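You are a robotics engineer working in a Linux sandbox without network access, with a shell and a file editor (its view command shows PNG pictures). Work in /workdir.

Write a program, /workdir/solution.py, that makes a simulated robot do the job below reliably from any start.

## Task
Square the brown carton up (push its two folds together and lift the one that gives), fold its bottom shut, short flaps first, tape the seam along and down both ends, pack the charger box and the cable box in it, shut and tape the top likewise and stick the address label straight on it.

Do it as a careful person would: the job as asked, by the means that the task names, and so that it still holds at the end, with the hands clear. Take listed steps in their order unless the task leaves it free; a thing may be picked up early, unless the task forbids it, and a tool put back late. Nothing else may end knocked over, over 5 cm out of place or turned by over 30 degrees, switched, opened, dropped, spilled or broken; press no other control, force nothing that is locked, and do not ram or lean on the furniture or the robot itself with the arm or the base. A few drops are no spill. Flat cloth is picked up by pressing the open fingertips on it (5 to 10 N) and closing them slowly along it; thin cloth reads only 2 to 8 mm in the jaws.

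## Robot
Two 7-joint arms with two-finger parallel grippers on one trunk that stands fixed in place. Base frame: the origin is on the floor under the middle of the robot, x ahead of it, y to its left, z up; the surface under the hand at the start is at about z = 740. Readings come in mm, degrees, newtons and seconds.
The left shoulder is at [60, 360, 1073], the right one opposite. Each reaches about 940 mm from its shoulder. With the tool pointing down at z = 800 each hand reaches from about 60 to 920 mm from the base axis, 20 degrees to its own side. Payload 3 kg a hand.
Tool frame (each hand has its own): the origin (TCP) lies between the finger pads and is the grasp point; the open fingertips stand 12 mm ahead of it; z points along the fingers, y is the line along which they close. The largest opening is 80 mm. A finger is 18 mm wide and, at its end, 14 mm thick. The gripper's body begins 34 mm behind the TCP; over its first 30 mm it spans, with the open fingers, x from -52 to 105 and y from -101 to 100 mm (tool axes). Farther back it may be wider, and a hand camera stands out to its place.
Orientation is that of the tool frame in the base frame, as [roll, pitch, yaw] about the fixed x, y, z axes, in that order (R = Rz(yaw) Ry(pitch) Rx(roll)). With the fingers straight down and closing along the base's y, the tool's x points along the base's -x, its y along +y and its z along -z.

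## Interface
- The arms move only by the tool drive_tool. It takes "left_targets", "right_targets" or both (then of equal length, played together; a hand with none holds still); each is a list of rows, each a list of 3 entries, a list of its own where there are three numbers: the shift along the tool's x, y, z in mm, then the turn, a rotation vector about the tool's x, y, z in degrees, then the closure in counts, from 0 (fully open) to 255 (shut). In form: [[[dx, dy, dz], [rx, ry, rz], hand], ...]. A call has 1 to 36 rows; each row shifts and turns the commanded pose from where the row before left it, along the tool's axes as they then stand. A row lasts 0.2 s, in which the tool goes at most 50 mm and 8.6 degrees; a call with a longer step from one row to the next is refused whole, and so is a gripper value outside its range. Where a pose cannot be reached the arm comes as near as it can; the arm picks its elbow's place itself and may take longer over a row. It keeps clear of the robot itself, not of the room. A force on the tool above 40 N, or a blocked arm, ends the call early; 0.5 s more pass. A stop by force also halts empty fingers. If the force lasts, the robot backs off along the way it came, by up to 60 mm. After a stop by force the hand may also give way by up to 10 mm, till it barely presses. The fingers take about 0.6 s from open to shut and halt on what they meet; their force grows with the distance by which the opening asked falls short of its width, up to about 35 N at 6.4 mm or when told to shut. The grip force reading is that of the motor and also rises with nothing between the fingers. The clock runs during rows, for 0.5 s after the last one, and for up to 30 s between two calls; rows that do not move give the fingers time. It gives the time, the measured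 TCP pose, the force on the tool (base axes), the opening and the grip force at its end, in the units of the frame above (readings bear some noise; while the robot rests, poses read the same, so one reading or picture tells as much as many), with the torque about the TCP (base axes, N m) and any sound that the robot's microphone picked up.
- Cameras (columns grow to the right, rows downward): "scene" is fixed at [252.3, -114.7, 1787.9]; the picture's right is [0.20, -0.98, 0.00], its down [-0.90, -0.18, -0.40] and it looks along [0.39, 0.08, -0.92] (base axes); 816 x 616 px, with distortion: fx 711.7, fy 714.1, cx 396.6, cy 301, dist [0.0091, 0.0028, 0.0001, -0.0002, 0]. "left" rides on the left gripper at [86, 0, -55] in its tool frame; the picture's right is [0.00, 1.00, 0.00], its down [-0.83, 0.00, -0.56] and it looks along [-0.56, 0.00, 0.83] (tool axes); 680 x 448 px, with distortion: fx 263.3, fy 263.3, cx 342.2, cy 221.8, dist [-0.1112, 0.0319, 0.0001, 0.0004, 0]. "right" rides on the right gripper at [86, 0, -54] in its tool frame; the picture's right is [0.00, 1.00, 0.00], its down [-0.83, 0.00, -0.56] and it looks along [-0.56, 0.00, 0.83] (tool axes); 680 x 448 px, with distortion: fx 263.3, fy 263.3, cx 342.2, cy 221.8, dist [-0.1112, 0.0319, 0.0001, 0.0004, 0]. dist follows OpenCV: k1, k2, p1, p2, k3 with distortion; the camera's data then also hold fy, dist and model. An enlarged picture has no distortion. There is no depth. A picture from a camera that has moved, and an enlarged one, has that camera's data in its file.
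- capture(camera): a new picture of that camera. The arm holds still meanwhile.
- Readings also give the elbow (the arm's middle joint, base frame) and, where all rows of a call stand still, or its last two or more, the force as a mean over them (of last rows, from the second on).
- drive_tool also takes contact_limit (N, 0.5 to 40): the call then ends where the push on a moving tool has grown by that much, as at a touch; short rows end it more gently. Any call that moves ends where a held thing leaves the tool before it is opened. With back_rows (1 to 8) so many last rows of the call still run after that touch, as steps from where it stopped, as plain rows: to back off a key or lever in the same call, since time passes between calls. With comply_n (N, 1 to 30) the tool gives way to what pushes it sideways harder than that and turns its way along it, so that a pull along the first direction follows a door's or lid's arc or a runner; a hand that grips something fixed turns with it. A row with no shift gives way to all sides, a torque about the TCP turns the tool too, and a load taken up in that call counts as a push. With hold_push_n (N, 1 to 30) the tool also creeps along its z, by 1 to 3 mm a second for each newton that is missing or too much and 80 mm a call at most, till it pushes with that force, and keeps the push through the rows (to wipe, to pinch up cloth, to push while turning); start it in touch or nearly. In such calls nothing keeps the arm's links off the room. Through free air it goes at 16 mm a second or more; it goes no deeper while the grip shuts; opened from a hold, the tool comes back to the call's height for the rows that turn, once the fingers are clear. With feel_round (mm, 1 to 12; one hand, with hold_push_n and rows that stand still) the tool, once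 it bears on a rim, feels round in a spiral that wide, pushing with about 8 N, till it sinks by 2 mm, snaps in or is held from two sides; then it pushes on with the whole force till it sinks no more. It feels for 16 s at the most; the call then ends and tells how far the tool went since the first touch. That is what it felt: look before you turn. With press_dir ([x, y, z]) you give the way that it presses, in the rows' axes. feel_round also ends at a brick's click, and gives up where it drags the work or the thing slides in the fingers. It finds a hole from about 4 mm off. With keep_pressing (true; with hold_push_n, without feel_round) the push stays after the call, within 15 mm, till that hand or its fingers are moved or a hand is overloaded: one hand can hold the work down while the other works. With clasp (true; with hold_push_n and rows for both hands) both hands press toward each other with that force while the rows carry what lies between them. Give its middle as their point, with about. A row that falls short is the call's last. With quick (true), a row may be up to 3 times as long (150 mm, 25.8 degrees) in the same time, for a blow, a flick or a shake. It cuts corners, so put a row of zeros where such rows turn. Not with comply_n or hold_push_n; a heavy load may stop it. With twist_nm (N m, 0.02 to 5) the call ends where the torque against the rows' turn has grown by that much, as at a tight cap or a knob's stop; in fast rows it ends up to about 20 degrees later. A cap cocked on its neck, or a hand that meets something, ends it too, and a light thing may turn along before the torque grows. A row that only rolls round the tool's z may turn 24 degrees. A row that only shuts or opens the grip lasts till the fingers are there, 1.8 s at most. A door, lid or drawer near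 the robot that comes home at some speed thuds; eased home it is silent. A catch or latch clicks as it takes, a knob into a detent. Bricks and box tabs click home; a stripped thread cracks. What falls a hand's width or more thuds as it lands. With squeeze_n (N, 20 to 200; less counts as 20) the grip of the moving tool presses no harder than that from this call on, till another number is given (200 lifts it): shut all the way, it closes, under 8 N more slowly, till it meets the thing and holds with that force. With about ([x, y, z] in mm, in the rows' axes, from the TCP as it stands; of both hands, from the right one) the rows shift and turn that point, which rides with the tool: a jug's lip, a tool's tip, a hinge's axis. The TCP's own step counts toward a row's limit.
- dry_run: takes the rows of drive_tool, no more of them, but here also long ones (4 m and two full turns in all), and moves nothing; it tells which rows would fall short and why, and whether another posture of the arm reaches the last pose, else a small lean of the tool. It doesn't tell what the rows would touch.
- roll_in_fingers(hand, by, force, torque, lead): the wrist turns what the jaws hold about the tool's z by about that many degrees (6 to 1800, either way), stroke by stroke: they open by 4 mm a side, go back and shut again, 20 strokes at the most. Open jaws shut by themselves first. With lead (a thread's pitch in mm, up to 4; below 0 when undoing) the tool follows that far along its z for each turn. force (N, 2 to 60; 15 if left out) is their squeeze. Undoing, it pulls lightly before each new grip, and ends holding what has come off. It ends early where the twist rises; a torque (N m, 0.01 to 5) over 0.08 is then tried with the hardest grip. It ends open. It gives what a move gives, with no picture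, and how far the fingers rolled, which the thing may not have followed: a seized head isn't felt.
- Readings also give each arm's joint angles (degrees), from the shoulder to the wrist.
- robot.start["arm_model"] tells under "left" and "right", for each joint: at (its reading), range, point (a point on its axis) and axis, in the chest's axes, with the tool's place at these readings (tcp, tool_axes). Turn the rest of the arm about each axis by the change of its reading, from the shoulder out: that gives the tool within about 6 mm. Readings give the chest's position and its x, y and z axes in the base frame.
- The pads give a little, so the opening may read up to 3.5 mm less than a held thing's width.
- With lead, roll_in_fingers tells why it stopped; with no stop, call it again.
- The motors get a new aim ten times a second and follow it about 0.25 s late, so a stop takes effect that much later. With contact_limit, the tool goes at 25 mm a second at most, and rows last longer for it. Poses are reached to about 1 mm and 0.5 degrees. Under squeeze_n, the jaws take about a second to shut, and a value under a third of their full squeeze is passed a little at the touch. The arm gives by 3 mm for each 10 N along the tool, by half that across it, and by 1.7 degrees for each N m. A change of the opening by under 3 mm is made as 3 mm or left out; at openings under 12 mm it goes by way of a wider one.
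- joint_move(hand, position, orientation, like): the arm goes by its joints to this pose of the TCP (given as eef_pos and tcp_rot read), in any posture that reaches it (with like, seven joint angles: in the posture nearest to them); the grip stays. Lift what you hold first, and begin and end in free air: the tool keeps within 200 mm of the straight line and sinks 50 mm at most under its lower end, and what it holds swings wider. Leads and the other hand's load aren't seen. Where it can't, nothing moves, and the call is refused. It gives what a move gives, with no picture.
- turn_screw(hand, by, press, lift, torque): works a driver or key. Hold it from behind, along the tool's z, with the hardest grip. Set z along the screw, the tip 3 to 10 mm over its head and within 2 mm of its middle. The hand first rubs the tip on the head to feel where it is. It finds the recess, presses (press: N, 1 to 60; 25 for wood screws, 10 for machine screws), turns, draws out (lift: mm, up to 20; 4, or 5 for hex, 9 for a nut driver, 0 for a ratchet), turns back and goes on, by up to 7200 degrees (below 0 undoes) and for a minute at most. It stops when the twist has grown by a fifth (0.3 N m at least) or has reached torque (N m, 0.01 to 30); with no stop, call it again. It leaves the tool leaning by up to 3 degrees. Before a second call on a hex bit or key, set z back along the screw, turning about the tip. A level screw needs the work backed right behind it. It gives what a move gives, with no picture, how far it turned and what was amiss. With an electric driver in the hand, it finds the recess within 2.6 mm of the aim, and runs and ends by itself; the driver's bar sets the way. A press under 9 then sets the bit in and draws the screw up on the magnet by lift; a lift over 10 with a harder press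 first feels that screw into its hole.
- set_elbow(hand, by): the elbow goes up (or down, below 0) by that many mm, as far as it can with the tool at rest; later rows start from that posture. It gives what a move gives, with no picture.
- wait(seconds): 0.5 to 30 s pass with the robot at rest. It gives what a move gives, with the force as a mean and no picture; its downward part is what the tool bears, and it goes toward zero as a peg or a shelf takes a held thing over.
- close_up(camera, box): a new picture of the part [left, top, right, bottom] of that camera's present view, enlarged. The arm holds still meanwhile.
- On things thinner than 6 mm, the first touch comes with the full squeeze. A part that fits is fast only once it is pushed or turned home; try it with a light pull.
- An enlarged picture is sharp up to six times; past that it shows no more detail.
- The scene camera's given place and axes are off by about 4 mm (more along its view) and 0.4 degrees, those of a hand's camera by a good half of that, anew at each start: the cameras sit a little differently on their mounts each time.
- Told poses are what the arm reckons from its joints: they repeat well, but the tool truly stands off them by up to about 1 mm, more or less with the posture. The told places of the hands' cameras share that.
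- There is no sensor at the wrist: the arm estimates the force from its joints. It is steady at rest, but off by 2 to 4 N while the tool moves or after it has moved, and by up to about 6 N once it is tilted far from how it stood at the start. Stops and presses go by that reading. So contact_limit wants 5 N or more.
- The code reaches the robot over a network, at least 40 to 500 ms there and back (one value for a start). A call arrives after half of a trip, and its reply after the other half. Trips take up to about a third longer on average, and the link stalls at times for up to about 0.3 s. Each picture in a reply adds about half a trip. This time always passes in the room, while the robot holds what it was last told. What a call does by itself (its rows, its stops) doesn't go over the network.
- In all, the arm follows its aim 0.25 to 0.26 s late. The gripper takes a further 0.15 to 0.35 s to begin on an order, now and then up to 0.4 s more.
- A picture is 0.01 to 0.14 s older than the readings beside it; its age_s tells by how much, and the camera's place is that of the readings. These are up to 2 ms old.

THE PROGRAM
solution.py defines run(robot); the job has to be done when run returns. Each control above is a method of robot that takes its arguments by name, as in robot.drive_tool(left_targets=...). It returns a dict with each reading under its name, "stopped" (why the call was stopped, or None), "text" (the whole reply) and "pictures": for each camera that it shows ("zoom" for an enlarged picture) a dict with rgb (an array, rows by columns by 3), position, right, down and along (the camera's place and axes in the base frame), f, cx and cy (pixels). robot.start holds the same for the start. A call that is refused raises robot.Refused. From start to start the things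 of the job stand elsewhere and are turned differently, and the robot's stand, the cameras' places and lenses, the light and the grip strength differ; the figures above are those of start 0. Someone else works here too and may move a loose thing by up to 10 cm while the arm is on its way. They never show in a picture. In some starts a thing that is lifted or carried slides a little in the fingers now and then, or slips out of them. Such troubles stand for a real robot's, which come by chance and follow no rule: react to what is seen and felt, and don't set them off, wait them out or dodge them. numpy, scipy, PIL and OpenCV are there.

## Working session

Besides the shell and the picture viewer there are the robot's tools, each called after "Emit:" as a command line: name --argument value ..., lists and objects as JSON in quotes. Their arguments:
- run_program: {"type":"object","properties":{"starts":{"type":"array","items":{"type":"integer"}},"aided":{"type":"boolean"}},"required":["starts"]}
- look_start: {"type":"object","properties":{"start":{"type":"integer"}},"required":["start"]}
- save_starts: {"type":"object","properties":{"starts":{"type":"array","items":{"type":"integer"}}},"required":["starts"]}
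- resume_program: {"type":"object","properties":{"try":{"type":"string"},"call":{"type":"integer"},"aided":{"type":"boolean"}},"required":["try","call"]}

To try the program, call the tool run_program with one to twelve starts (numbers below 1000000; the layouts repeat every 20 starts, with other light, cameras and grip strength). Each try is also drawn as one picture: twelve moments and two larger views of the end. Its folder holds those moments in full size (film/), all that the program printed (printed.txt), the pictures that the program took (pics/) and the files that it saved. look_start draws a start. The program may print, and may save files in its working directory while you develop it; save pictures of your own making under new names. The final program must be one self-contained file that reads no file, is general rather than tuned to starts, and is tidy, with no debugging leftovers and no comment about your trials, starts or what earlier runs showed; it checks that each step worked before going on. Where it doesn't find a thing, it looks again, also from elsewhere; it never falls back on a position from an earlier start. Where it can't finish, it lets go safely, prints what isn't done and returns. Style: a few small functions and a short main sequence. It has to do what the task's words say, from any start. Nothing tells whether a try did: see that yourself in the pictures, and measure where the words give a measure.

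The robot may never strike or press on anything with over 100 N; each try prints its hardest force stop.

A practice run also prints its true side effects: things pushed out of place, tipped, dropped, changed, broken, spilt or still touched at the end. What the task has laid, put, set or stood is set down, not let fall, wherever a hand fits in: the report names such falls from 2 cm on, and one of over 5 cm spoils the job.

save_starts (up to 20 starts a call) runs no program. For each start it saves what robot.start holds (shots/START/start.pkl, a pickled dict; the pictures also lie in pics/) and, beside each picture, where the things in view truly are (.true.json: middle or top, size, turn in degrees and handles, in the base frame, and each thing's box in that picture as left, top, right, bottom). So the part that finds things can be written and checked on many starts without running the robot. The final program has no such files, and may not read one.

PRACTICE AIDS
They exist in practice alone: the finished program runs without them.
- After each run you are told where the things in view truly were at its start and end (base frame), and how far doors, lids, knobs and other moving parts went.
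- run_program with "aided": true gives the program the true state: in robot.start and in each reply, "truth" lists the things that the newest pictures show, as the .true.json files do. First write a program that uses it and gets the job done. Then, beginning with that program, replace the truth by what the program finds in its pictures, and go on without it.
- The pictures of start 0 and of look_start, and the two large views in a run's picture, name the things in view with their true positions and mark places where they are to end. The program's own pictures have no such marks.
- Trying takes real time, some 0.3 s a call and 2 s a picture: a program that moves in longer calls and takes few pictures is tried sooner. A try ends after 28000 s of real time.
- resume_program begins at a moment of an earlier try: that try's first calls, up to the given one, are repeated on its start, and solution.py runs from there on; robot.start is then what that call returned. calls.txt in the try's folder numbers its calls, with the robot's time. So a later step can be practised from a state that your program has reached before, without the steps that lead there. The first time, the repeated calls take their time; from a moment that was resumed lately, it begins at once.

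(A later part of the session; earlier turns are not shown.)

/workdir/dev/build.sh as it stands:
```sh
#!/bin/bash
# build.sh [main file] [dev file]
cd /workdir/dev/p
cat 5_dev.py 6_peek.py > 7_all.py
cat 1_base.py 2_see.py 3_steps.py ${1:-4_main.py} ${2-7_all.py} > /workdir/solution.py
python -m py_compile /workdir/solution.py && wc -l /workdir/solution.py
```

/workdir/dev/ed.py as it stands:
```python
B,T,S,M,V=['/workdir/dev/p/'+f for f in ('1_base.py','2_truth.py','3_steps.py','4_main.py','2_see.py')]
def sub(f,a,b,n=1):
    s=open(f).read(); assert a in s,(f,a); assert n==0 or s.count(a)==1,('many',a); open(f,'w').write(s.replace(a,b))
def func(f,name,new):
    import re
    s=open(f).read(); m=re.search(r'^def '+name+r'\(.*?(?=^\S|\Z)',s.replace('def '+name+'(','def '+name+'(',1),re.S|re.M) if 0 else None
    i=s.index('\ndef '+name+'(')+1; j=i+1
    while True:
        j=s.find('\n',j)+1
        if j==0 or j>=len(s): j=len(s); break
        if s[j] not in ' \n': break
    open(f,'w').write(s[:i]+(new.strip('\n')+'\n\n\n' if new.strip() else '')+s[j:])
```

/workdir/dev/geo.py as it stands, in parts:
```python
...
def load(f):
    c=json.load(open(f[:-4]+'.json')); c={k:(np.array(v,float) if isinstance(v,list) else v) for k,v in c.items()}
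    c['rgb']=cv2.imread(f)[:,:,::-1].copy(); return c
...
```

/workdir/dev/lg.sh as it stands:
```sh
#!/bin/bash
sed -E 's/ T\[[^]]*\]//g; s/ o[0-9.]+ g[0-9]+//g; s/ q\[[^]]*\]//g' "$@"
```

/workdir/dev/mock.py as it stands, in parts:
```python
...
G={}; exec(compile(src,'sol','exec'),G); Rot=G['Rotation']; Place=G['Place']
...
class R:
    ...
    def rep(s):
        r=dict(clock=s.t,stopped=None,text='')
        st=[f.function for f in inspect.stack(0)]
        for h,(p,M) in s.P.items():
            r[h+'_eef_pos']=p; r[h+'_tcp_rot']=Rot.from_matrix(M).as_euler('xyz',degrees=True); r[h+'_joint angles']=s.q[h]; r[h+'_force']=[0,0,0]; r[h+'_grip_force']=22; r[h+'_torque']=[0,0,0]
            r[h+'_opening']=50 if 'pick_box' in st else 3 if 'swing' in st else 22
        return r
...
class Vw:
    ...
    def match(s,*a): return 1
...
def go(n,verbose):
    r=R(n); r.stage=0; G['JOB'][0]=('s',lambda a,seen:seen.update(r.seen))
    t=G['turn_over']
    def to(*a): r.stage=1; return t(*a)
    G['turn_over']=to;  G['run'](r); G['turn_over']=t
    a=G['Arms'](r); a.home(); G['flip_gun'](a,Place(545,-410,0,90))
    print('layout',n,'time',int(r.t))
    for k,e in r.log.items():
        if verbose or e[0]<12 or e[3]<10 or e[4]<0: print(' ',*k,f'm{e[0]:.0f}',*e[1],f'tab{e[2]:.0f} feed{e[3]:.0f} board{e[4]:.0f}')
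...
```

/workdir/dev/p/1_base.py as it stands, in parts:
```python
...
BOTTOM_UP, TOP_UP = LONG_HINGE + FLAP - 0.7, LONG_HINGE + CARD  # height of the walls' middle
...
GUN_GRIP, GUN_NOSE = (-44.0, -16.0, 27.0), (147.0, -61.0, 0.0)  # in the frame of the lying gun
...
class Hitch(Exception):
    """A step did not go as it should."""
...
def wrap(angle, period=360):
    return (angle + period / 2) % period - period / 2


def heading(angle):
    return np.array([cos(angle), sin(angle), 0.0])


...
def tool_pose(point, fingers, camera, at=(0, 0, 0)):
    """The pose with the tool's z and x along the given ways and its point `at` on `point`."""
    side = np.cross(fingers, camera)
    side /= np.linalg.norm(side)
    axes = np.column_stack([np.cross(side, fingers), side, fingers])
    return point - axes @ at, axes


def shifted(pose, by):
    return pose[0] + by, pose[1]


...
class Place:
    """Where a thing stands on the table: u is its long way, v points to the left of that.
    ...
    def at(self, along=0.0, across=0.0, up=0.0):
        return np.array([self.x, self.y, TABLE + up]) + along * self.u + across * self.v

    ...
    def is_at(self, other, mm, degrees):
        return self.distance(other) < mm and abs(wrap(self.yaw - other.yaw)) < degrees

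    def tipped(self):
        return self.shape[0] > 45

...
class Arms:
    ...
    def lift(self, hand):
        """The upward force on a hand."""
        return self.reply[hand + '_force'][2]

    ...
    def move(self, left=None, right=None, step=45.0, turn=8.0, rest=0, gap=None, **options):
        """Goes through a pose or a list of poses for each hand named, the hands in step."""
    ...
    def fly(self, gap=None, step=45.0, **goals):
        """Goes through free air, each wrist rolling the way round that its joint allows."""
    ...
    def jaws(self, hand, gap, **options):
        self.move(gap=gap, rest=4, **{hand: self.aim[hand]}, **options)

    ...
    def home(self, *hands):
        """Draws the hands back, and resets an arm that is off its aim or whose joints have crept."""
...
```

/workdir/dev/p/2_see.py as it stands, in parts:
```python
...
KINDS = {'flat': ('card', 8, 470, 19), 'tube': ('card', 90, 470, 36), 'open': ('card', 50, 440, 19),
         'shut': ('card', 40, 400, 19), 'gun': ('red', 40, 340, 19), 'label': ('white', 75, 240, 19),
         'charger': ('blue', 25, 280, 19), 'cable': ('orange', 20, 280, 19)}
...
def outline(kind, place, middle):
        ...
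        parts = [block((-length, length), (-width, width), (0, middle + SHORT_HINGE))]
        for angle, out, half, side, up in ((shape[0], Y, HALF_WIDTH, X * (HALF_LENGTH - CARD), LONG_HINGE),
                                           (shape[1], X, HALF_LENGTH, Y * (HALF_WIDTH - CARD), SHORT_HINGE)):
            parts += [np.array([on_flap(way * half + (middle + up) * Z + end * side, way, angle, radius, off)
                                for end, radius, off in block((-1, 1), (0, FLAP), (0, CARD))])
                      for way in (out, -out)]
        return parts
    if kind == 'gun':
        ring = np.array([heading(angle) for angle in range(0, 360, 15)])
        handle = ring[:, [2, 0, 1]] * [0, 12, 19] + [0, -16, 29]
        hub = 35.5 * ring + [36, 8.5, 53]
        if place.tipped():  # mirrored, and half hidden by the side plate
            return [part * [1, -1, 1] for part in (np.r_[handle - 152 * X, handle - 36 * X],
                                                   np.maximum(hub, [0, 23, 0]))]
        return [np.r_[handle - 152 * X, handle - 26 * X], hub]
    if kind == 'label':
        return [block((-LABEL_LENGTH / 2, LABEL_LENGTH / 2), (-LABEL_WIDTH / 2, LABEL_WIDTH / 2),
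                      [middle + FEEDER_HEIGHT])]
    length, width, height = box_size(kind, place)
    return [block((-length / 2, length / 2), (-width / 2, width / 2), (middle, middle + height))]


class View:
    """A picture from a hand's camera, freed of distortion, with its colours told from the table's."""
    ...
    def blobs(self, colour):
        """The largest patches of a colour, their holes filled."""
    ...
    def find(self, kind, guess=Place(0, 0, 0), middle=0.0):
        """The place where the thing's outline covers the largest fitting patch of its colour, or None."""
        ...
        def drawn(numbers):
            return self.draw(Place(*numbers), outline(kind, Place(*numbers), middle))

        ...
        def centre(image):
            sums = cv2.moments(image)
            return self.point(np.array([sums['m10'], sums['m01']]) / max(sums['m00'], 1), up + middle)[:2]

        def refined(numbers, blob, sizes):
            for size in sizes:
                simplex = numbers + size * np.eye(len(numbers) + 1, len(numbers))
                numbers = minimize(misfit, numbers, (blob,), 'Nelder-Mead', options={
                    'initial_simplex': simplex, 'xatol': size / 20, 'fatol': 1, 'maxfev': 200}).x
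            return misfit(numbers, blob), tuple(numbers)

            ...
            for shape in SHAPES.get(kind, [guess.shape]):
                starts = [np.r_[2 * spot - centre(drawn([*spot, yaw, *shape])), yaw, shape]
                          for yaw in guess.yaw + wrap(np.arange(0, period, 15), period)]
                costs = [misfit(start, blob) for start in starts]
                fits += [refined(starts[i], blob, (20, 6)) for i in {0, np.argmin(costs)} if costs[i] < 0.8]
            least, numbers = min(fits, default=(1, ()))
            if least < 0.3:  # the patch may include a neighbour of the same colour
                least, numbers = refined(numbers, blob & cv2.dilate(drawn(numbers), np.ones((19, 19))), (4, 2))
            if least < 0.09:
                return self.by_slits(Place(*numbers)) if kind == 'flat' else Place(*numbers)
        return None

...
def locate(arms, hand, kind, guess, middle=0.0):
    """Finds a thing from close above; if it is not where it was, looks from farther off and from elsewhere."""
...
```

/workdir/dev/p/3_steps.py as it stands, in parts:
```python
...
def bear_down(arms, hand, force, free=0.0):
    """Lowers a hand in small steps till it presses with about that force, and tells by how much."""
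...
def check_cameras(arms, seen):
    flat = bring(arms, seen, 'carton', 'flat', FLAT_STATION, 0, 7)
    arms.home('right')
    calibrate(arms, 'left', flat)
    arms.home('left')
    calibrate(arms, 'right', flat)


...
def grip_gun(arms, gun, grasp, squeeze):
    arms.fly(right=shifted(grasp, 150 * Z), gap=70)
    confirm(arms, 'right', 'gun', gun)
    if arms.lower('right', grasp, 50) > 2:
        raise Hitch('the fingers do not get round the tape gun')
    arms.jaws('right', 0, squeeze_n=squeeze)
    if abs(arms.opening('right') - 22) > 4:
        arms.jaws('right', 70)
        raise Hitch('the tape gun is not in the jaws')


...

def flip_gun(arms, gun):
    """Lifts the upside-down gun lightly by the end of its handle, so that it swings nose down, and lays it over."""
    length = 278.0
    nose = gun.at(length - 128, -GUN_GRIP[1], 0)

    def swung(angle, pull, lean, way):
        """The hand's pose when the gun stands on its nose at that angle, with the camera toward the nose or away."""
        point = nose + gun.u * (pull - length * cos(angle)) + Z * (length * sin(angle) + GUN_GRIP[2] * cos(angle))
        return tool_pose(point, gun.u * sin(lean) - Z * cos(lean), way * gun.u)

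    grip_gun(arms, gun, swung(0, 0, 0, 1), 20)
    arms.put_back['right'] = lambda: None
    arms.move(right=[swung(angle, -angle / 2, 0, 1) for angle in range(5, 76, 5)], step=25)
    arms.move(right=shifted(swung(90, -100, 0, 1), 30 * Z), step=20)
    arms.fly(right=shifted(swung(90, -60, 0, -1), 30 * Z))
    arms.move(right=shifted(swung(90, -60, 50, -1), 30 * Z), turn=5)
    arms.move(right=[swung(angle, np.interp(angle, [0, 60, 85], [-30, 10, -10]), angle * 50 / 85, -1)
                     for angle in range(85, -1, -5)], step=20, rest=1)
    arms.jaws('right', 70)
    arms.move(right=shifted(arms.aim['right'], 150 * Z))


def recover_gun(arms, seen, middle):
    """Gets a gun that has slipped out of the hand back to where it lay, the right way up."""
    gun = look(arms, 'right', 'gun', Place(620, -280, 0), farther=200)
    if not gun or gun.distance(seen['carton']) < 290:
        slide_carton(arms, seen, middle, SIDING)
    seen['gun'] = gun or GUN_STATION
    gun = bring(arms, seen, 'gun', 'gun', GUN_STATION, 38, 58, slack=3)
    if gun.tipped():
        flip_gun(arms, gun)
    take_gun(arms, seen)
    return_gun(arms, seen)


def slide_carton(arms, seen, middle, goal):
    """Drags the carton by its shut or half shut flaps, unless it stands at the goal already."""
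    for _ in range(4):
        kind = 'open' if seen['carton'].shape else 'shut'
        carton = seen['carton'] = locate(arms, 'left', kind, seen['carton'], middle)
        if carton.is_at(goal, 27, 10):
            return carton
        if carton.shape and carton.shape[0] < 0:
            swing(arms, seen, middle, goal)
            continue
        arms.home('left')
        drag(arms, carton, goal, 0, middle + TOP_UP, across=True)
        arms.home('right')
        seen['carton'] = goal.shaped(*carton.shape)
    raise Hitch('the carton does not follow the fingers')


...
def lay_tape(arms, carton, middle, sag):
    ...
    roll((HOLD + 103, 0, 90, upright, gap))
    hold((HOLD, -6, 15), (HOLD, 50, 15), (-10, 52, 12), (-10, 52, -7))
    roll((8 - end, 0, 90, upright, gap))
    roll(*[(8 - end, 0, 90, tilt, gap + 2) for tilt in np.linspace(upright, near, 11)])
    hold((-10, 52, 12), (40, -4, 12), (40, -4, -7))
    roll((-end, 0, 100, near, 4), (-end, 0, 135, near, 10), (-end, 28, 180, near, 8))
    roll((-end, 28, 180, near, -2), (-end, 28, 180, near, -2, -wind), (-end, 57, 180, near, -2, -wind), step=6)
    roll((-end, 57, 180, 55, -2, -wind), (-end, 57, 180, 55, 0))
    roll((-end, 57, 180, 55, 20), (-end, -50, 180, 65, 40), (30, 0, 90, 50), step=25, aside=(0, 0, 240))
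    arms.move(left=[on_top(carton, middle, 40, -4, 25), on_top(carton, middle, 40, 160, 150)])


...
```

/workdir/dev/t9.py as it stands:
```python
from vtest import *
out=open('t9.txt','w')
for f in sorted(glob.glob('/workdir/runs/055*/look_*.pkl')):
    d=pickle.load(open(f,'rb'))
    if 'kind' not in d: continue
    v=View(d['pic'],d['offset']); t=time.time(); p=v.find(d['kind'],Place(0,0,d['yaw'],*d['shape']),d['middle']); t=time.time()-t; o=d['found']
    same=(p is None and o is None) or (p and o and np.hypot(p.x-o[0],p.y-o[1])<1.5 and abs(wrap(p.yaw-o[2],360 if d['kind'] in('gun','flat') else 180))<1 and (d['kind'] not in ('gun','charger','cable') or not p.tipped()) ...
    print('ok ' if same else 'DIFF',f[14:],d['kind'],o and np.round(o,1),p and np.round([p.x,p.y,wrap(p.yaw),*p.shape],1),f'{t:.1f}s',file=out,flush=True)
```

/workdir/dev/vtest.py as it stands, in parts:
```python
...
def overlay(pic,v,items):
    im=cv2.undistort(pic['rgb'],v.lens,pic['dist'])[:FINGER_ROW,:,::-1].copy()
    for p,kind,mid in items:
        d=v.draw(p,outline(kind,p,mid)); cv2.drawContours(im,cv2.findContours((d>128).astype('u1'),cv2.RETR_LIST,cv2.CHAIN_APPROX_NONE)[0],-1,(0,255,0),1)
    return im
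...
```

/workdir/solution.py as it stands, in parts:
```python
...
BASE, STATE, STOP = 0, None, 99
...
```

```bash
cd /workdir/dev; python - <<'E'
from ed import *
sub('mock.py',"    a=G['Arms'](r); a.home()","    r.start=r.rep(); a=G['Arms'](r); a.home()")
sub(S,"(30, 0, 90, 50), step=25, aside=(0, 0, 240))","(60, -10, 90, 85), step=30, aside=(0, 0, 200))")
E
timeout 500 python mock.py q 0 2>&1 | cut -c1-200
```

```text
The carton is packed, taped and labelled.
layout 0 time 747
  stand_bottom_up 718 right m7 718 [ 371. -132. 1070.] [  3. -50.  32. 167.  80.  42.  19.] tab175 feed285 board438
  stand_bottom_up 719 right m-1 719 [ 431. -199.  895.] [ 90. -88. -97. 143. 150. -17. -98.] tab45 feed297 board343
  stand_bottom_up 724 left m16 724 [ 580.  148. 1049.] [ 57.  57. -76. 106. 105. 143. 103.] tab57 feed8 board220
  flip_gun 945 right m12 945 [ 412. -394.  849.] [100.  31. -87. 162.  81.  29. -62.] tab68 feed395 board341
  flip_gun 948 right m11 948 [ 387. -394.  879.] [106.  53. -98. 163.  71.  57. -53.] tab105 feed395 board398
```

```bash
cd /workdir/dev; grep "^@" ../runs/055_start100/log.txt | grep -m1 "r gun"; cat > mk.py <<'E'
import pickle,base64,sys
i,seen,aim,gap,off,ex=pickle.load(open('/workdir/runs/055_start100/state_101.pkl','rb'))
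for k in ('charger','cable'): seen[k]=seen[k][:3]+(0,)
seen['gun']=(545,-410,0,0); seen['gun rest']=(570,-416,28,0); seen['carton']=seen['carton'][:3]+(50,90)
print(f"BASE, STOP, STATE = 122, 10, '{base64.b64encode(pickle.dumps((9,seen,{},dict(left=0,right=0),off,dict(withdraw=1)))).decode()}'")
E
./build.sh; python mk.py >> ../solution.py
```

```text
@112 t272 r gun 573,-415,29 iou 0.94
1211 /workdir/solution.py
```

Emit:
resume_program --try "055_start100" --call 122 --aided true

```text
start 100: the program ran to its end; ended at 714 s after 186 calls; force stops 2, the hardest at 40 N; side effects: none; picture: runs/056_start100/film.png
truly, at the start (base frame, mm): charger box middle [569.0, 279.0, 758.0], turned 1.0 degrees; brown carton inside top [663.0, 0.0, 813.0], turned -174.0 degrees; cable box middle [619.0, 157.0, 753.0], turned -54.0 degrees; address label middle [745.0, 169.0, 815.0], turned -89.0 degrees; brown carton back top flap middle [537.0, -145.0, 751.0], turned to 0.0 degrees (shut 90.0, open 0.0); brown carton right top flap middle [507.0, -144.0, 744.0], turned to -0.0 degrees (shut 90.0, open 0.0); brown carton back wall middle [528.0, -59.0, 751.0], turned to 178.0 degrees (shut 90.0, open 0.0); brown carton back bottom flap middle [520.0, 27.0, 751.0], turned to 0.0 degrees (shut 90.0, open 0.0); brown carton right bottom flap middle [490.0, 20.0, 744.0], turned to -0.0 degrees (shut 90.0, open 0.0); brown carton front top flap middle [676.0, -130.0, 742.0], turned to 0.0 degrees (shut 90.0, open 0.0); brown carton left top flap middle [706.0, -123.0, 748.0], turned to 0.0 degrees (shut 90.0, open 0.0); brown carton left wall middle [698.0, -41.0, 748.0], turned to 2.0 degrees (shut 90.0, open 0.0); red tape gun middle [570.0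, -416.0, 769.0], turned 28.0 degrees; brown carton front bottom flap middle [659.0, 41.0, 742.0], turned to 0.0 degrees (shut 90.0, open 0.0); brown carton left bottom flap middle [689.0, 41.0, 748.0], turned to 0.0 degrees (shut 90.0, open 0.0); label feeder middle [771.0, 170.0, 777.0], turned -89.0 degrees
truly, at the end (base frame, mm): brown carton middle [534.0, 38.0, 861.0], turned 172.0 degrees; charger box middle [420.0, 262.0, 758.0], turned 90.0 degrees; brown carton inside top [524.0, -33.0, 906.0], turned 172.0 degrees; cable box middle [545.0, 262.0, 753.0], turned -90.0 degrees; address label middle [745.0, 169.0, 815.0], turned -89.0 degrees; brown carton back bottom flap middle [514.0, -68.0, 912.0], turned to 90.4 degrees (shut 90.0, open 0.0); red tape gun middle [565.0, -415.0, 769.0], turned 29.0 degrees; brown carton back wall middle [509.0, -104.0, 861.0], turned to 92.5 degrees (shut 90.0, open 0.0); brown carton front bottom flap middle [529.0, 2.0, 912.0], turned to 90.4 degrees (shut 90.0, open 0.0); brown carton right bottom flap middle [456.0, -26.0, 908.0], turned to 90.7 degrees (shut 90.0, open 0.0); brown carton left bottom flap middle [587.0, -40.0, 907.0], turned to 91.0 degrees (shut 90.0, open 0.0); brown carton right wall middle [420.0, -19.0, 861.0], turned to 87.5 degrees (shut 90.0, open 0.0)
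truly, parts that move: brown carton back top flap turns from 90 (shut) to 0 (open) degrees: 0 at the start, -0.8 to 19.2 on the way, 7 at the end; brown carton right top flap turns from 90 (shut) to 0 (open) degrees: -0 at the start, -0.2 to -0 on the way, -0.1 at the end; brown carton back wall turns from 90 (shut) to 0 (open) degrees: 178 at the start, 45 to 178 on the way, 92.5 at the end; brown carton back bottom flap turns from 90 (shut) to 0 (open) degrees: 0 at the start, -59.4 to 90.5 on the way, 90.4 at the end; brown carton right bottom flap turns from 90 (shut) to 0 (open) degrees: -0 at the start, -0 to 155.8 on the way, 90.7 at the end; brown carton front top flap turns from 90 (shut) to 0 (open) degrees: 0 at the start, -1.4 to 12.9 on the way, 0.9 at the end; brown carton left top flap turns from 90 (shut) to 0 (open) degrees: 0 at the start, 0 to 0 on the way, 0 at the end; brown carton left wall turns from 90 (shut) to 0 (open) degrees: 2 at the start, 2 to 135 on the way, 87.5 at the end
shut_and_tape: the "gun" thing is no longer where it was
shut_and_tape: stopped in row 17 (right hand): the force on the tool passed its limit at 40 N (the readings are from after the stop); the commanded pose is now the measured one
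shut_and_tape: stopped in row 6 (right hand): the force on the tool passed its limit at 40 N (the readings are from after the stop); the commanded pose is now the measured one
DONE
```

```bash
cd /workdir; dev/lg.sh runs/056_start100/log.txt | grep -v -E "look:|withdraw|back_off" | cut -c1-150 | head -150
```

```text
   truth charger box [420.0, 262.0, 758.0] 90.0 {'tilt': 0}
   truth cable box [545.0, 262.0, 753.0] -90.0 {'tilt': 0}
   truth address label [745.0, 169.0, 815.0] -89.0 {'tilt': 0}
   truth red tape gun [670.0, -165.0, 767.0] 33.0 {'tilt': 176}
== 9 shutting and taping the bottom @129
   truth brown carton [532.0, 43.0, 861.0] 171.0 {'tilt': 90}
@131 t310 r gun 672,-163,32,116 iou 0.86
@133 t314 l open 517,-28,-9,48,106 iou 0.97
#134 t318 slide_carton:974 L[429,329,1118] F[0,-1,1]
#135 t321 drag:628 R[517,-28,1037] F[-1,-1,2]
#136 t322 drag:629 R[517,-28,972] F[0,-3,1]
#137 t324 drag:631 R[518,-27,931] F[2,-1,13]
  bear right -> 0.0
#138 t327 drag:635 R[492,90,930] F[3,-3,8]
   truth brown carton [504.0, 159.0, 860.0] 173.0 {'tilt': 89}
#139 t329 drag:636 R[490,90,1036] F[1,-2,1]
#140 t332 slide_carton:976 R[430,-379,1121] F[1,-2,1]
@142 t334 l open 490,88,-7,46,117 iou 0.96
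@144 t337 r gun 671,-164,31,94 iou 0.89
#145 t343 drag:628 R[705,-146,920] F[1,-5,-1]
#146 t345 drag:629 R[704,-145,855] F[1,-3,0]
#147 t346 drag:631 R[704,-145,810] F[1,-2,4]
#148 t348 bear_down:619 R[704,-145,810] F[-1,-3,9]
#149 t349 bear_down:619 R[704,-145,810] F[-2,-4,13]
  bear right -> 4.62
#150 t356 drag:635 R[584,-409,810] F[3,-1,13]
   truth red tape gun [547.0, -408.0, 769.0] 2.0 {'tilt': 179}
#151 t357 drag:636 R[583,-410,915] F[1,-1,1]
@153 t360 r gun NONE
@155 t362 r gun 545,-407,1,106 iou 0.87
@157 t366 r gun NONE
@159 t369 r gun 545,-407,2,102 iou 0.90
@161 t372 r gun 545,-406,1,82 iou 0.89
#162 t379 grip_gun:880 R[417,-390,918] F[1,-2,0]
  match gun -> 0.68
#164 t381 grip_gun:882 R[417,-390,818] F[0,-3,1]
#165 t384 grip_gun:882 R[417,-391,768] F[-1,-1,1]
  lower right -> 0.0
#166 t388 grip_gun:884 R[417,-391,768] F[-1,-1,1]
#167 t392 flip_gun:941 R[586,-389,1016] F[-1,-1,-4]
   truth red tape gun [623.0, -405.0, 891.0] 1.0 {'tilt': 112}
#168 t393 flip_gun:942 R[596,-388,1048] F[2,-1,-4]
   truth red tape gun [632.0, -405.0, 923.0] 1.0 {'tilt': 111}
#169 t398 flip_gun:943 R[636,-388,1048] F[3,-2,-2]
   truth red tape gun [599.0, -371.0, 923.0] -179.0 {'tilt': 111}
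#170 t403 flip_gun:944 R[636,-388,1049] F[1,-2,0]
   truth red tape gun [681.0, -371.0, 926.0] 0.0 {'tilt': 75}
#171 t410 flip_gun:945 R[388,-392,770] F[0,-1,0]
   truth red tape gun [524.0, -373.0, 775.0] 1.0 {'tilt': 2}
#172 t413 flip_gun:947 R[387,-390,767] F[1,-1,2]
#173 t416 flip_gun:948 R[388,-391,917] F[2,-2,-1]
@175 t419 r gun 527,-374,4,9 iou 0.94
#176 t422 grip_gun:880 R[484,-391,917] F[2,-2,0]
  match gun -> 0.93
#178 t425 grip_gun:882 R[485,-392,818] F[2,-2,0]
#179 t428 grip_gun:882 R[485,-392,768] F[2,-3,0]
  lower right -> 0.0
#180 t431 grip_gun:884 R[485,-392,768] F[-2,-1,6]
#181 t433 return_gun:921 R[539,-449,768] F[2,0,0]
   truth red tape gun [566.0, -415.0, 769.0] 28.0 {'tilt': 0}
#182 t436 return_gun:922 R[539,-450,768] F[1,-2,1]
#183 t438 return_gun:923 R[539,-449,918] F[2,-3,0]
  match gun -> 0.8
#185 t440 return_gun:926 R[431,-378,1120] F[1,-2,0]
@188 t443 l open 491,88,-8,46,121 iou 0.96
#189 t447 slide_carton:974 L[430,329,1119] F[1,0,2]
#190 t450 drag:628 R[490,88,1037] F[1,-2,0]
#191 t452 drag:629 R[491,87,972] F[1,-1,2]
#192 t453 drag:631 R[492,89,932] F[2,-2,12]
#193 t455 bear_down:619 R[492,89,932] F[2,-2,13]
#194 t456 bear_down:619 R[492,89,931] F[2,-2,13]
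#195 t457 bear_down:619 R[492,89,929] F[1,-3,12]
#196 t459 bear_down:619 R[492,89,928] F[1,-3,14]
#197 t460 bear_down:619 R[492,89,928] F[0,-3,15]
  bear right -> 6.08
#198 t463 drag:635 R[523,-28,926] F[0,2,12]
   truth brown carton [535.0, 45.0, 861.0] 172.0 {'tilt': 92}
#199 t465 drag:636 R[522,-30,1030] F[2,-2,-1]
   truth brown carton [534.0, 42.0, 861.0] 172.0 {'tilt': 90}
#200 t467 slide_carton:976 R[430,-380,1121] F[0,-1,0]
@202 t470 l open 520,-29,-8,50,137 iou 0.96
#203 t475 fold_long_flaps:856 L[480,68,1071] F[1,0,1] R[454,-111,1073] F[0,-3,0]
#204 t477 fold_long_flaps:857 L[479,68,971] F[-1,0,1] R[453,-112,974] F[1,-3,0]
#205 t481 fold_long_flaps:858 L[470,4,927] F[1,0,3] R[461,-62,930] F[0,-3,5]
   truth brown carton [533.0, 35.0, 861.0] 172.0 {'tilt': 90}
#206 t483 fold_long_flaps:859 L[466,-24,927] F[-2,-2,19] R[461,-62,928] F[0,-2,4]
   truth brown carton [534.0, 38.0, 861.0] 172.0 {'tilt': 90}
#207 t485 fold_long_flaps:861 R[446,-165,1060] F[0,-2,0]
  bear left -> 0.0
#208 t489 fold_long_flaps:863 R[430,-381,1122] F[-1,-3,1]
@210 t490 r gun 569,-414,29,-31 iou 0.94
#211 t493 grip_gun:880 R[537,-449,918] F[-1,-1,1]
  match gun -> 0.87
#213 t496 grip_gun:882 R[537,-450,818] F[2,-4,1]
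#214 t498 grip_gun:882 R[537,-449,767] F[1,-2,-1]
  lower right -> 0.0
#215 t502 grip_gun:884 R[538,-450,768] F[-1,-2,6]
#217 t504 raise_gun:905 R[500,-426,769] F[2,-2,-2]
   truth red tape gun [541.0, -409.0, 769.0] 0.0 {'tilt': 0}
#218 t508 raise_gun:907 R[546,-524,900] F[1,-3,-7]
   truth red tape gun [587.0, -506.0, 898.0] 16.0 {'tilt': 70}
  sag -> 1.95
  bear left -> 0.0
#220 t515 lay_tape:1009 L[466,-23,927] F[-2,-1,21] R[758,-69,1022] F[-1,-4,-6]
   truth red tape gun [757.0, -70.0, 977.0] 172.0 {'tilt': 90}
#221 t519 lay_tape:1010 L[466,-23,927] F[-2,0,21] R[741,-69,1057] F[7,-5,-6] heard: rip, rip
   truth red tape gun [738.0, -70.0, 1010.0] 174.0 {'tilt': 89}
#222 t523 lay_tape:1013 L[466,-23,927] F[-1,0,20] R[652,-55,1125] F[0,-4,-5]
   truth red tape gun [667.0, -58.0, 1081.0] -175.0 {'tilt': 90}
#223 t525 lay_tape:1015 L[466,-23,927] F[-1,0,21] R[652,-54,1114] F[-2,-3,-5]
#224 t527 bear_down:619 R[651,-54,1112] F[0,-4,-1]
   truth red tape gun [667.0, -57.0, 1067.0] -178.0 {'tilt': 90}
#225 t528 bear_down:619 R[652,-54,1109] F[1,-2,3] heard: rip
#226 t529 bear_down:619 R[652,-54,1109] F[0,-3,5]
#227 t531 bear_down:619 R[652,-54,1109] F[1,-3,7]
  bear right -> 8.51
#228 t533 lay_tape:1017 L[466,-23,926] F[0,-1,16] R[610,-48,1109] F[2,-2,6] heard: rip
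   truth red tape gun [625.0, -51.0, 1064.0] -179.0 {'tilt': 90}
#229 t536 lay_tape:1018 L[520,28,928] F[1,0,20] R[610,-48,1109] F[0,-5,8]
  bear left -> 0.0
#230 t540 lay_tape:1019 L[520,28,928] F[1,0,20] R[469,-28,1109] F[1,-3,6] heard: rip, rip, rip
   truth brown carton [533.0, 35.0, 861.0] 172.0 {'tilt': 90}
   truth red tape gun [484.0, -31.0, 1064.0] -179.0 {'tilt': 90}
#231 t547 lay_tape:1020 L[520,28,928] F[1,-1,20] R[290,-2,1053] F[-1,-2,1]
   truth red tape gun [336.0, -10.0, 1044.0] -9.0 {'tilt': 90}
#232 t550 lay_tape:1021 L[561,-34,926] F[0,-2,12] R[291,-2,1053] F[-1,-3,0]
#233 t551 bear_down:619 L[561,-34,926] F[1,-2,19]
#234 t552 bear_down:619 L[561,-34,926] F[0,-2,22]
  bear left -> 4.0
#235 t555 lay_tape:1022 L[561,-34,926] F[0,-2,22] R[264,1,1017] F[-1,-4,-3]
   truth red tape gun [309.0, -6.0, 1007.0] -9.0 {'tilt': 90}
#236 t558 lay_tape:1023 L[561,-34,926] F[1,-2,22] R[272,0,987] F[-6,-2,-2] heard: rip
   truth red tape gun [318.0, -8.0, 976.0] -10.0 {'tilt': 89}
#237 t562 lay_tape:1024 L[561,-34,926] F[0,-2,22] R[330,-9,1030] F[0,-3,-5] heard: snap
   truth red tape gun [368.0, -16.0, 998.0] -12.0 {'tilt': 88}
#238 t566 lay_tape:1025 L[561,-34,926] F[0,-3,22] R[570,-245,1123] F[-1,-4,-4]
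   truth red tape gun [591.0, -249.0, 1077.0] -23.0 {'tilt': 89}
#239 t568 lay_tape:1026 L[583,128,1078] F[1,0,-2] R[571,-245,1122] F[0,-4,-5]
   truth brown carton [534.0, 38.0, 861.0] 172.0 {'tilt': 90}
#240 t572 lower_gun:912 R[547,-524,909] F[1,-2,-1] heard: thud
   truth red tape gun [652.0, -459.0, 862.0] 25.0 {'tilt': 74}
#241 t576 lower_gun:913 R[502,-426,773] F[0,-4,6]
   truth red tape gun [633.0, -410.0, 771.0] -1.0 {'tilt': 4}
#242 t578 return_gun:921 R[538,-450,771] F[-3,-2,7]
   truth red tape gun [645.0, -373.0, 772.0] 28.0 {'tilt': 5}
#243 t582 return_gun:922 R[539,-450,772] F[2,-2,-1]
#244 t583 return_gun:923 R[537,-450,917] F[2,-1,0]
  match gun -> 0.22
HITCH ['shut_and_tape:1043', 'lower_gun:915', 'return_gun:924'] the "gun" thing is no longer where it was
@254 t604 r gun 646,-373,30,13 iou 0.96
```

```bash
cd /workdir; dev/lg.sh runs/056_start100/log.txt | grep -v -E "look:" | cut -c1-150 | sed -n '/^#244/,$p'; grep -E "^#(238|239|240|241|242) " runs/056_start100/log.txt
```

```text
#244 t583 return_gun:923 R[537,-450,917] F[2,-1,0]
  match gun -> 0.22
HITCH ['shut_and_tape:1043', 'lower_gun:915', 'return_gun:924'] the "gun" thing is no longer where it was
#247 t588 back_off:258 R[538,-450,1020] F[2,-2,1]
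#248 t589 withdraw:251 R[430,-380,1120] F[1,-1,2]
#249 t591 back_off:256 L[583,128,1078] F[0,0,-3]
#250 t592 back_off:258 L[583,128,1088] F[0,-1,-3]
#251 t596 withdraw:251 L[430,330,1120] F[-1,0,0]
@254 t604 r gun 646,-373,30,13 iou 0.96
@256 t609 r gun 646,-371,30,-1 iou 0.94
#257 t615 drag:628 R[679,-352,920] F[0,-1,1]
#258 t616 drag:629 R[679,-352,856] F[1,-2,1]
#259 t618 drag:631 R[679,-352,811] F[1,-1,1]
#260 t619 bear_down:619 R[679,-352,807] F[1,-2,2]
#261 t621 bear_down:619 R[679,-352,806] F[0,-2,6]
#262 t622 bear_down:619 R[679,-352,806] F[-3,-1,12]
#263 t624 bear_down:619 R[680,-352,806] F[-4,-1,14]
  bear right -> 11.48
#264 t628 drag:635 R[585,-411,806] F[1,-2,0] stopped in row 17 (right hand): the force on the tool passed its limit at 40 N (the readings are from aft
   truth red tape gun [546.0, -423.0, 769.0] 18.0 {'tilt': 0}
HITCH ['shut_and_tape:1032', 'recover_gun:957', 'bring:645'] stopped in row 17 (right hand): the force on the tool passed its limit at 40 N (the readi
#266 t632 back_off:258 R[585,-411,1019] F[0,-1,1]
#267 t636 withdraw:251 R[431,-380,1119] F[1,-3,1]
#268 t637 back_off:258 L[430,330,1130] F[0,2,0]
#269 t638 withdraw:251 L[430,330,1120] F[1,1,1]
@271 t640 r gun 548,-422,19,4 iou 0.95
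@273 t643 r gun 549,-421,19,-15 iou 0.95
#274 t649 drag:628 R[586,-408,920] F[1,-2,2]
#275 t650 drag:629 R[585,-408,855] F[-1,-2,1]
#276 t652 drag:631 R[585,-408,810] F[1,-2,1]
#277 t653 bear_down:619 R[585,-408,806] F[0,-2,4]
#278 t655 bear_down:619 R[585,-408,806] F[-2,-1,12]
#279 t656 bear_down:619 R[585,-408,806] F[-3,-1,14]
  bear right -> 8.54
#280 t658 drag:635 R[584,-409,806] F[1,0,1] stopped in row 6 (right hand): the force on the tool passed its limit at 40 N (the readings are from after
HITCH ['shut_and_tape:1032', 'recover_gun:957', 'bring:645'] stopped in row 6 (right hand): the force on the tool passed its limit at 40 N (the readin
#282 t663 back_off:258 R[583,-410,1019] F[2,-2,0]
#283 t666 withdraw:251 R[430,-381,1120] F[0,-3,1]
#284 t668 back_off:258 L[430,330,1131] F[1,0,1]
#285 t669 withdraw:251 L[430,330,1120] F[1,0,0]
@287 t670 r gun 546,-420,13,-2 iou 0.96
@289 t674 r gun 547,-418,13,0 iou 0.94
@291 t677 r gun 547,-418,13,-4 iou 0.94
#292 t681 grip_gun:880 R[508,-444,916] F[0,-1,1]
  match gun -> 0.88
#294 t683 grip_gun:882 R[508,-444,817] F[2,-1,2]
#295 t686 grip_gun:882 R[508,-444,767] F[2,-2,2]
  lower right -> 0.0
#296 t689 grip_gun:884 R[508,-444,767] F[-1,-2,4]
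#297 t690 return_gun:921 R[538,-449,767] F[0,-2,4]
   truth red tape gun [565.0, -415.0, 769.0] 29.0 {'tilt': 0}
#298 t693 return_gun:922 R[538,-450,767] F[2,-2,0]
#299 t694 return_gun:923 R[538,-450,916] F[2,-3,2]
  match gun -> 0.87
#301 t697 return_gun:926 R[430,-380,1120] F[2,-3,0]
@303 t699 l shut 521,-34,-8 iou 0.96
#304 t702 tape_gaps:524 L[390,-3,1029] F[0,-1,0]
#306 t708 tape_gaps:524 L[650,-65,1030] F[0,0,1]
  gaps -> 0
#308 t713 shut_and_tape:1048 L[429,330,1120] F[0,0,2]
== 10 turning the carton over @308
DONE
#238 t566 lay_tape:1025 L[561,-34,926] F[0,-3,22] T[-0.1,0.2,-0.0] o0.0 g29 q[-36,59,70,122,4,19,-86] R[570,-245,1123] F[-1,-4,-4] T[-0.1,-0.3,0.0] o21.9 g23 q[1,2,-12,132,88,92,41]
#239 t568 lay_tape:1026 L[583,128,1078] F[1,0,-2] T[-0.0,0.1,-0.2] o0.0 g29 q[-69,49,91,124,7,45,-85] R[571,-245,1122] F[0,-4,-5] T[0.0,-0.3,0.2] o21.9 g23 q[1,2,-12,132,88,92,41]
#240 t572 lower_gun:912 R[547,-524,909] F[1,-2,-1] T[-0.0,-0.4,0.1] o21.9 g30 q[-20,45,-16,87,40,116,-44] heard: thud
#241 t576 lower_gun:913 R[502,-426,773] F[0,-4,6] T[0.5,-0.1,0.1] o21.9 g29 q[19,24,-22,144,32,16,-31]
#242 t578 return_gun:921 R[538,-450,771] F[-3,-2,7] T[0.3,-0.2,0.0] o22.0 g30 q[10,27,-17,137,24,19,-56]
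```

```bash
cd /workdir/dev; cat > t10.py <<'E'
from vtest import *
ims=[]
for n in (144,153,161,163):
    d=pickle.load(open(f'/workdir/runs/056_start100/look_{n:03d}.pkl','rb')); v=View(d['pic'],d['offset'])
    p=Place(671,-164,31,90) if n==144 else Place(545.5,-407,1.5,90)
    im=overlay(d['pic'],v,[(p,'gun',0)])
    for b in v.blobs('red'): cv2.drawContours(im,cv2.findContours(b,cv2.RETR_LIST,cv2.CHAIN_APPROX_NONE)[0],-1,(255,255,0),1)
    ims.append(cv2.resize(im[:,250:430],None,fx=2,fy=2,interpolation=cv2.INTER_NEAREST))
cv2.imwrite('/workdir/pics/m.png',np.hstack(ims))
E
python t10.py; grep -E "lay_tape|raise_gun" ../runs/056_start100/log.txt | grep -o " o2[0-9.]* g[0-9]*" | tr '\n' ' '
```

```text
 o21.9 g29  o21.9 g30  o21.9 g29  o24.5 g37  o21.9 g30  o21.9 g29  o21.9 g30  o21.9 g29  o21.9 g30  o21.9 g29  o21.9 g30  o21.9 g29  o25.5 g32  o23.2 g28  o21.9 g23  o21.9 g23 
```

View /workdir/pics/m.png

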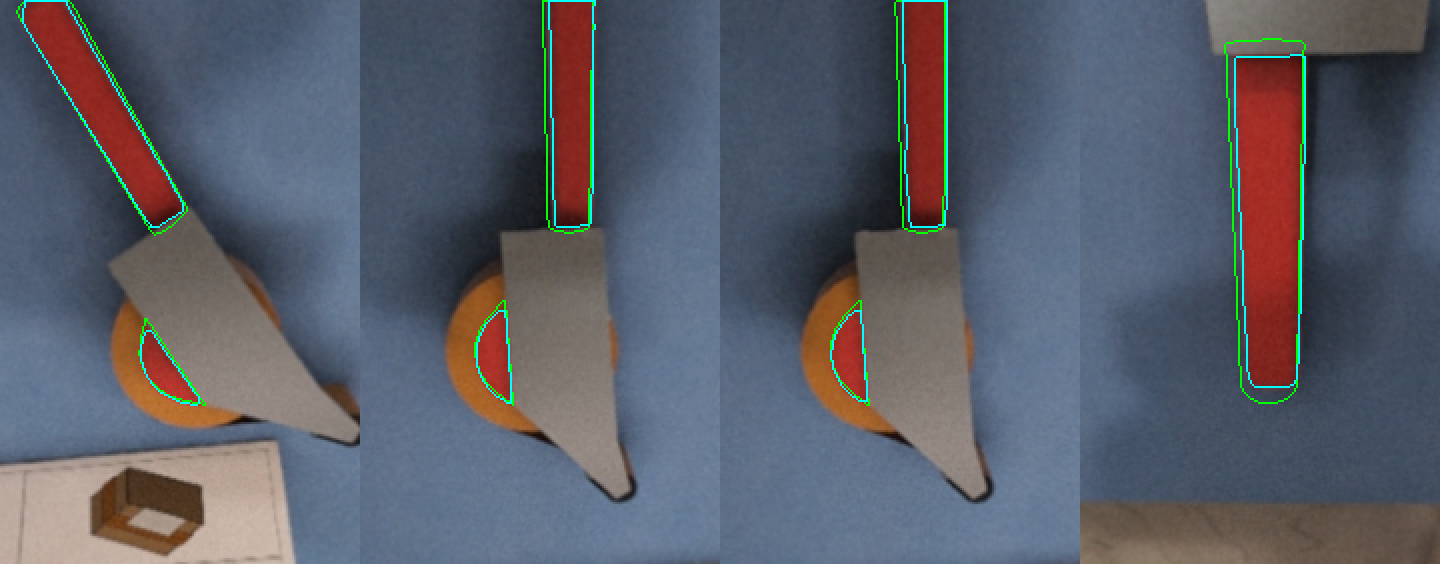

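```bash
cd /workdir/dev; cat > e_057.py <<'E'
from ed import *
sub(V,'''        handle = ring[:, [2, 0, 1]] * [0, 12, 19] + [0, -16, 29]''','''        handle = ring[:, [2, 0, 1]] * [0, 11.3, 18] + [0, -16, 29]''')
sub(V,'''            return [part * [1, -1, 1] for part in (np.r_[handle - 152 * X, handle - 36 * X],
                                                   np.maximum(hub, [0, 23, 0]))]''','''            return [part * [1, -1, 1] for part in (np.r_[handle - [149, 0, 5], handle - 39 * X], hub[hub[:, 1] > 22])]''')
sub(V,"ring = np.array([heading(angle) for angle in range(0, 360, 15)])","ring = np.array([heading(angle) for angle in range(0, 360, 12)])")
sub(V,"'gun': ('red', 40, 340, 19)","'gun': ('red', 40, 370, 19)")
sub(V,"if least < 0.09:","if least < 0.1:")
func(S,'drag','''
def slide_path(place, goal, point, camera):
    """The poses of a hand that holds a thing from above, shifts it to the goal and turns it there.

    The hand's camera points `camera` degrees off the thing's long way, or the opposite way.
    """
    turn = np.clip(wrap(goal.yaw - place.yaw), -90, 90)
    halfway = place.yaw + turn / 2
    camera = 255 + wrap(halfway + camera - 255, 180) - halfway
    places = [place] + [Place(goal.x, goal.y, place.yaw + part) for part in np.linspace(0, turn, 2 + int(abs(turn) / 8))]
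    return [tool_pose(spot.at(*point), -Z, heading(spot.yaw + camera)) for spot in places]


def drag(arms, carton, goal, top=7.0, camera=90):
    """Slides the carton over the table under the right hand's open fingertips."""
    start, *path = slide_path(carton, goal, (0, 0, top + 12), camera)
    arms.fly(right=shifted(start, 110 * Z), gap=80)
    arms.move(right=shifted(start, 45 * Z), step=30, rest=1)
    free = arms.lift('right')
    arms.move(right=[shifted(start, height * Z) for height in (25, 12, 5, 0)], rest=1)
    depth = bear_down(arms, 'right', 14, free)
    arms.move(right=[shifted(pose, -depth * Z) for pose in path], step=15, turn=4, rest=1)
    arms.move(right=shifted(path[-1], 110 * Z))
''')
func(S,'bring','''
def bring(arms, seen, name, kind, goal, slide):
    """Slides the flat carton or the tape gun till it lies at the goal."""
    for _ in range(7):
        place = seen[name] = locate(arms, 'right', kind, seen[name])
        if place.is_at(goal, 15, 6):
            return place
        slide(arms, place, goal)
        seen[name] = goal
    raise Hitch(f'the {name} does not follow the fingers')
''')
sub(S,"FLAT_STATION, 0, 7)","FLAT_STATION, drag)",0)
sub(S,"GUN_STATION, 38, 58, slack=3)","GUN_STATION, slide_gun)")
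sub(S,"drag(arms, carton, goal, 0, middle + TOP_UP, across=True)","drag(arms, carton, goal, middle + TOP_UP, 0)")
sub(S,'''def flip_gun(arms, gun):''','''def slide_gun(arms, gun, goal):
    start, *path = slide_path(gun, goal, (-90, GUN_GRIP[1] * (-1 if gun.tipped() else 1), GUN_GRIP[2]), 0)
    grip_gun(arms, gun, start, 30)
    arms.move(right=[shifted(pose, 2 * Z) for pose in path], step=20, turn=5)
    arms.jaws('right', 70)
    arms.move(right=shifted(path[-1], 150 * Z))


def flip_gun(arms, gun):''')
sub(S,'''    arms.jaws('right', 0, squeeze_n=squeeze)
''','''    arms.jaws('right', 0, squeeze_n=squeeze)
    arms.put_back['right'] = lambda: None
''')
sub(S,'''swung(0, 0, 0, 1), 20)
    arms.put_back['right'] = lambda: None
''','''swung(0, 0, 0, 1), 20)
''')
E
python e_057.py
cat > t11.py <<'E'
from vtest import *
for f in sorted(glob.glob('/workdir/runs/05[56]*/look_*.pkl')):
    d=pickle.load(open(f,'rb'))
    if d.get('kind')!='gun': continue
    v=View(d['pic'],d['offset']); p=v.find('gun',Place(0,0,d['yaw'])); t=[t for t in d['truth'] or [] if isinstance(t,dict) and t.get('name')=='red tape gun']
    if p or t: print(f[14:-4],p and np.round([p.x,p.y,wrap(p.yaw),*p.shape],1),p and round(v.match('gun',p),2),t and (t[0]['centre'][:2],t[0]['yaw']))
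E
python t11.py | awk 'NR%2==0 || /None/'
```

```text
055_start100/look_138 [ 673.1 -161.    32.4   77.8] 0.88 []
055_start100/look_144 [ 671.4 -162.9   31.9   93. ] 0.94 []
055_start100/look_166 [ 671.7 -162.8   32.    91.8] 0.94 []
055_start102/look_114 [ 667.8 -616.5   21.9 -134.7] 0.94 []
055_start102/look_140 [ 580.1 -366.4  -30.9    2.6] 0.96 []
055_start102/look_340 [ 671.9 -614.1   22.4   39.1] 0.93 []
055_start102/look_399 [ 575.  -374.   -36.9   14.9] 0.88 []
055_start104/look_135 [ 578.  -600.5   38.5   22.4] 0.94 []
056_start100/look_131 [ 671.2 -163.4   31.7  100.2] 0.91 []
056_start100/look_153 None None ([546.0, -408.0], 2.0)
056_start100/look_157 None None ([546.0, -408.0], 2.0)
056_start100/look_161 None None ([546.0, -408.0], 2.0)
056_start100/look_210 [ 568.5 -413.9   28.9  -28.9] 0.93 []
056_start100/look_256 [ 646.1 -371.3   30.    -6.4] 0.93 ([644.0, -373.0], 29.0)
056_start100/look_273 [ 549.2 -420.8   19.    15.6] 0.95 ([546.0, -423.0], 18.0)
056_start100/look_289 [ 547.6 -418.1   12.9  -18.1] 0.95 ([544.0, -420.0], 12.0)
```

```bash
cd /workdir/dev; cat > t12.py <<'E'
from vtest import *
import vtest
mz=G['minimize']
def spy(f,x,a,*r,**k):
    o=mz(f,x,a,*r,**k); print('  ',np.round(x,1),'->',np.round(o.x,1),round(o.fun,3)); return o
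G['minimize']=spy
d=pickle.load(open('/workdir/runs/056_start100/look_153.pkl','rb')); v=View(d['pic'],d['offset']); print(v.find('gun',Place(0,0,d['yaw'])))
print(v.match('gun',Place(546,-407,2,90)))
E
python t12.py; sed -n '/def find/,/def by_slits/p' p/2_see.py
```

```text
None
0.7942791100837908
    def find(self, kind, guess=Place(0, 0, 0), middle=0.0):
        """The place where the thing's outline covers the largest fitting patch of its colour, or None."""
        colour, up = KINDS[kind][:2]
        period = 360 if kind == 'gun' else 180

        def drawn(numbers):
            return self.draw(Place(*numbers), outline(kind, Place(*numbers), middle))

        def misfit(numbers, blob):
            difference = cv2.blur(cv2.subtract(drawn(numbers), blob, dtype=cv2.CV_32F), (7, 7))
            return cv2.norm(difference, cv2.NORM_L2SQR) / cv2.norm(blob, cv2.NORM_L2SQR)

        def centre(image):
            sums = cv2.moments(image)
            return self.point(np.array([sums['m10'], sums['m01']]) / max(sums['m00'], 1), up + middle)[:2]

        def refined(numbers, blob, sizes):
            for size in sizes:
                simplex = numbers + size * np.eye(len(numbers) + 1, len(numbers))
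                numbers = minimize(misfit, numbers, (blob,), 'Nelder-Mead', options={
                    'initial_simplex': simplex, 'xatol': size / 20, 'fatol': 1, 'maxfev': 200}).x
            return misfit(numbers, blob), tuple(numbers)

        for blob in self.blobs(colour):
            spot, fits = centre(blob), []
            for shape in SHAPES.get(kind, [guess.shape]):
                starts = [np.r_[2 * spot - centre(drawn([*spot, yaw, *shape])), yaw, shape]
                          for yaw in guess.yaw + wrap(np.arange(0, period, 15), period)]
                costs = [misfit(start, blob) for start in starts]
                fits += [refined(starts[i], blob, (20, 6)) for i in {0, np.argmin(costs)} if costs[i] < 0.8]
            least, numbers = min(fits, default=(1, ()))
            if least < 0.3:  # the patch may include a neighbour of the same colour
                least, numbers = refined(numbers, blob & cv2.dilate(drawn(numbers), np.ones((19, 19))), (4, 2))
            if least < 0.1:
                return self.by_slits(Place(*numbers)) if kind == 'flat' else Place(*numbers)
        return None

    def by_slits(self, flat):
```

```bash
cd /workdir/dev; cat > e_057b.py <<'E'
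from ed import *
sub(V,'''        def refined(numbers, blob, sizes):''','''        def centred(spot, *angles):
            numbers = np.r_[spot, angles]
            for _ in range(3):
                numbers[:2] += np.clip(spot - centre(drawn(numbers)), -80, 80)
            return numbers

        def refined(numbers, blob, sizes):''')
sub(V,'''                starts = [np.r_[2 * spot - centre(drawn([*spot, yaw, *shape])), yaw, shape]
                          for yaw in guess.yaw + wrap(np.arange(0, period, 15), period)]
''','''                starts = [centred(spot, guess.yaw + wrap(turn, period), *shape) for turn in range(0, period, 12)]
''')
sub(V,"if costs[i] < 0.8]","if costs[i] < 1]")
E
python e_057b.py; python t11.py | awk 'NR%3==0 || /None/ || /15[37]|161/'; timeout 500 python t9.py; grep -c ^ok t9.txt; grep DIFF t9.txt | grep -v -E "start105.*flat None \[|start100.*gun None \[" | cut -c1-170; awk '{print $NF}' t9.txt | sort -n | tail -2
```

```text
055_start100/look_138 [ 673.1 -161.    32.5   93.2] 0.88 []
055_start100/look_140 [ 672.1 -162.8   31.9   99.8] 0.95 []
055_start100/look_166 [ 671.6 -162.9   32.    97.8] 0.94 []
055_start102/look_138 [ 580.5 -363.4  -29.5   15.6] 0.89 []
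055_start102/look_340 [ 671.9 -614.    22.5   18.7] 0.93 []
055_start102/look_401 [ 574.9 -376.1  -38.7   10.5] 0.94 []
056_start100/look_131 [ 671.2 -163.4   31.6  105.2] 0.91 []
056_start100/look_153 [ 546.8 -406.1    0.8  107. ] 0.93 ([546.0, -408.0], 2.0)
056_start100/look_155 [ 544.8 -406.5    1.3  101.6] 0.92 []
056_start100/look_157 [ 546.9 -406.1    0.8   74.4] 0.94 ([546.0, -408.0], 2.0)
056_start100/look_161 [ 546.9 -406.     0.8   80.8] 0.94 ([546.0, -408.0], 2.0)
056_start100/look_254 [ 645.6 -372.4   30.    -2.4] 0.94 []
056_start100/look_273 [ 549.2 -420.7   19.    -1.6] 0.95 ([546.0, -423.0], 18.0)
056_start100/look_291 [ 547.5 -418.4   12.9   -2.9] 0.95 ([544.0, -420.0], 12.0)
177
DIFF 055_start102/look_473.pkl label [636.2 255.   90.5] [501.4 -88.8   2.9] 0.3s
DIFF 055_start102/look_485.pkl label None [659.1 309.    0.7] 1.2s
DIFF 055_start102/look_489.pkl label [666.3 275.5   4.9] [648.8 291.4  89.9] 1.4s
DIFF 055_start102/look_491.pkl label [819.2 -39.8 -14.3] [818.4 -40.3 -15.4] 1.1s
DIFF 055_start102/look_506.pkl label None [677.8 328.5 -89.3] 1.4s
DIFF 055_start102/look_508.pkl label None [ 506.8 -102.1    2.6] 2.1s
DIFF 055_start104/look_089.pkl tube [489.7 -37.3 616.8  88.5] [ 489.4  -38.8 -103.1   89.2] 1.5s
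DIFF 055_start105/look_171.pkl charger None [547.8 259.1  -0.4  20.3] 1.5s
DIFF 055_start106/look_083.pkl tube [483.6 -16.5 350.6 105.3] [ 516.2   67.8 -106.3   38.4] 1.0s
2.2s
2.7s
```

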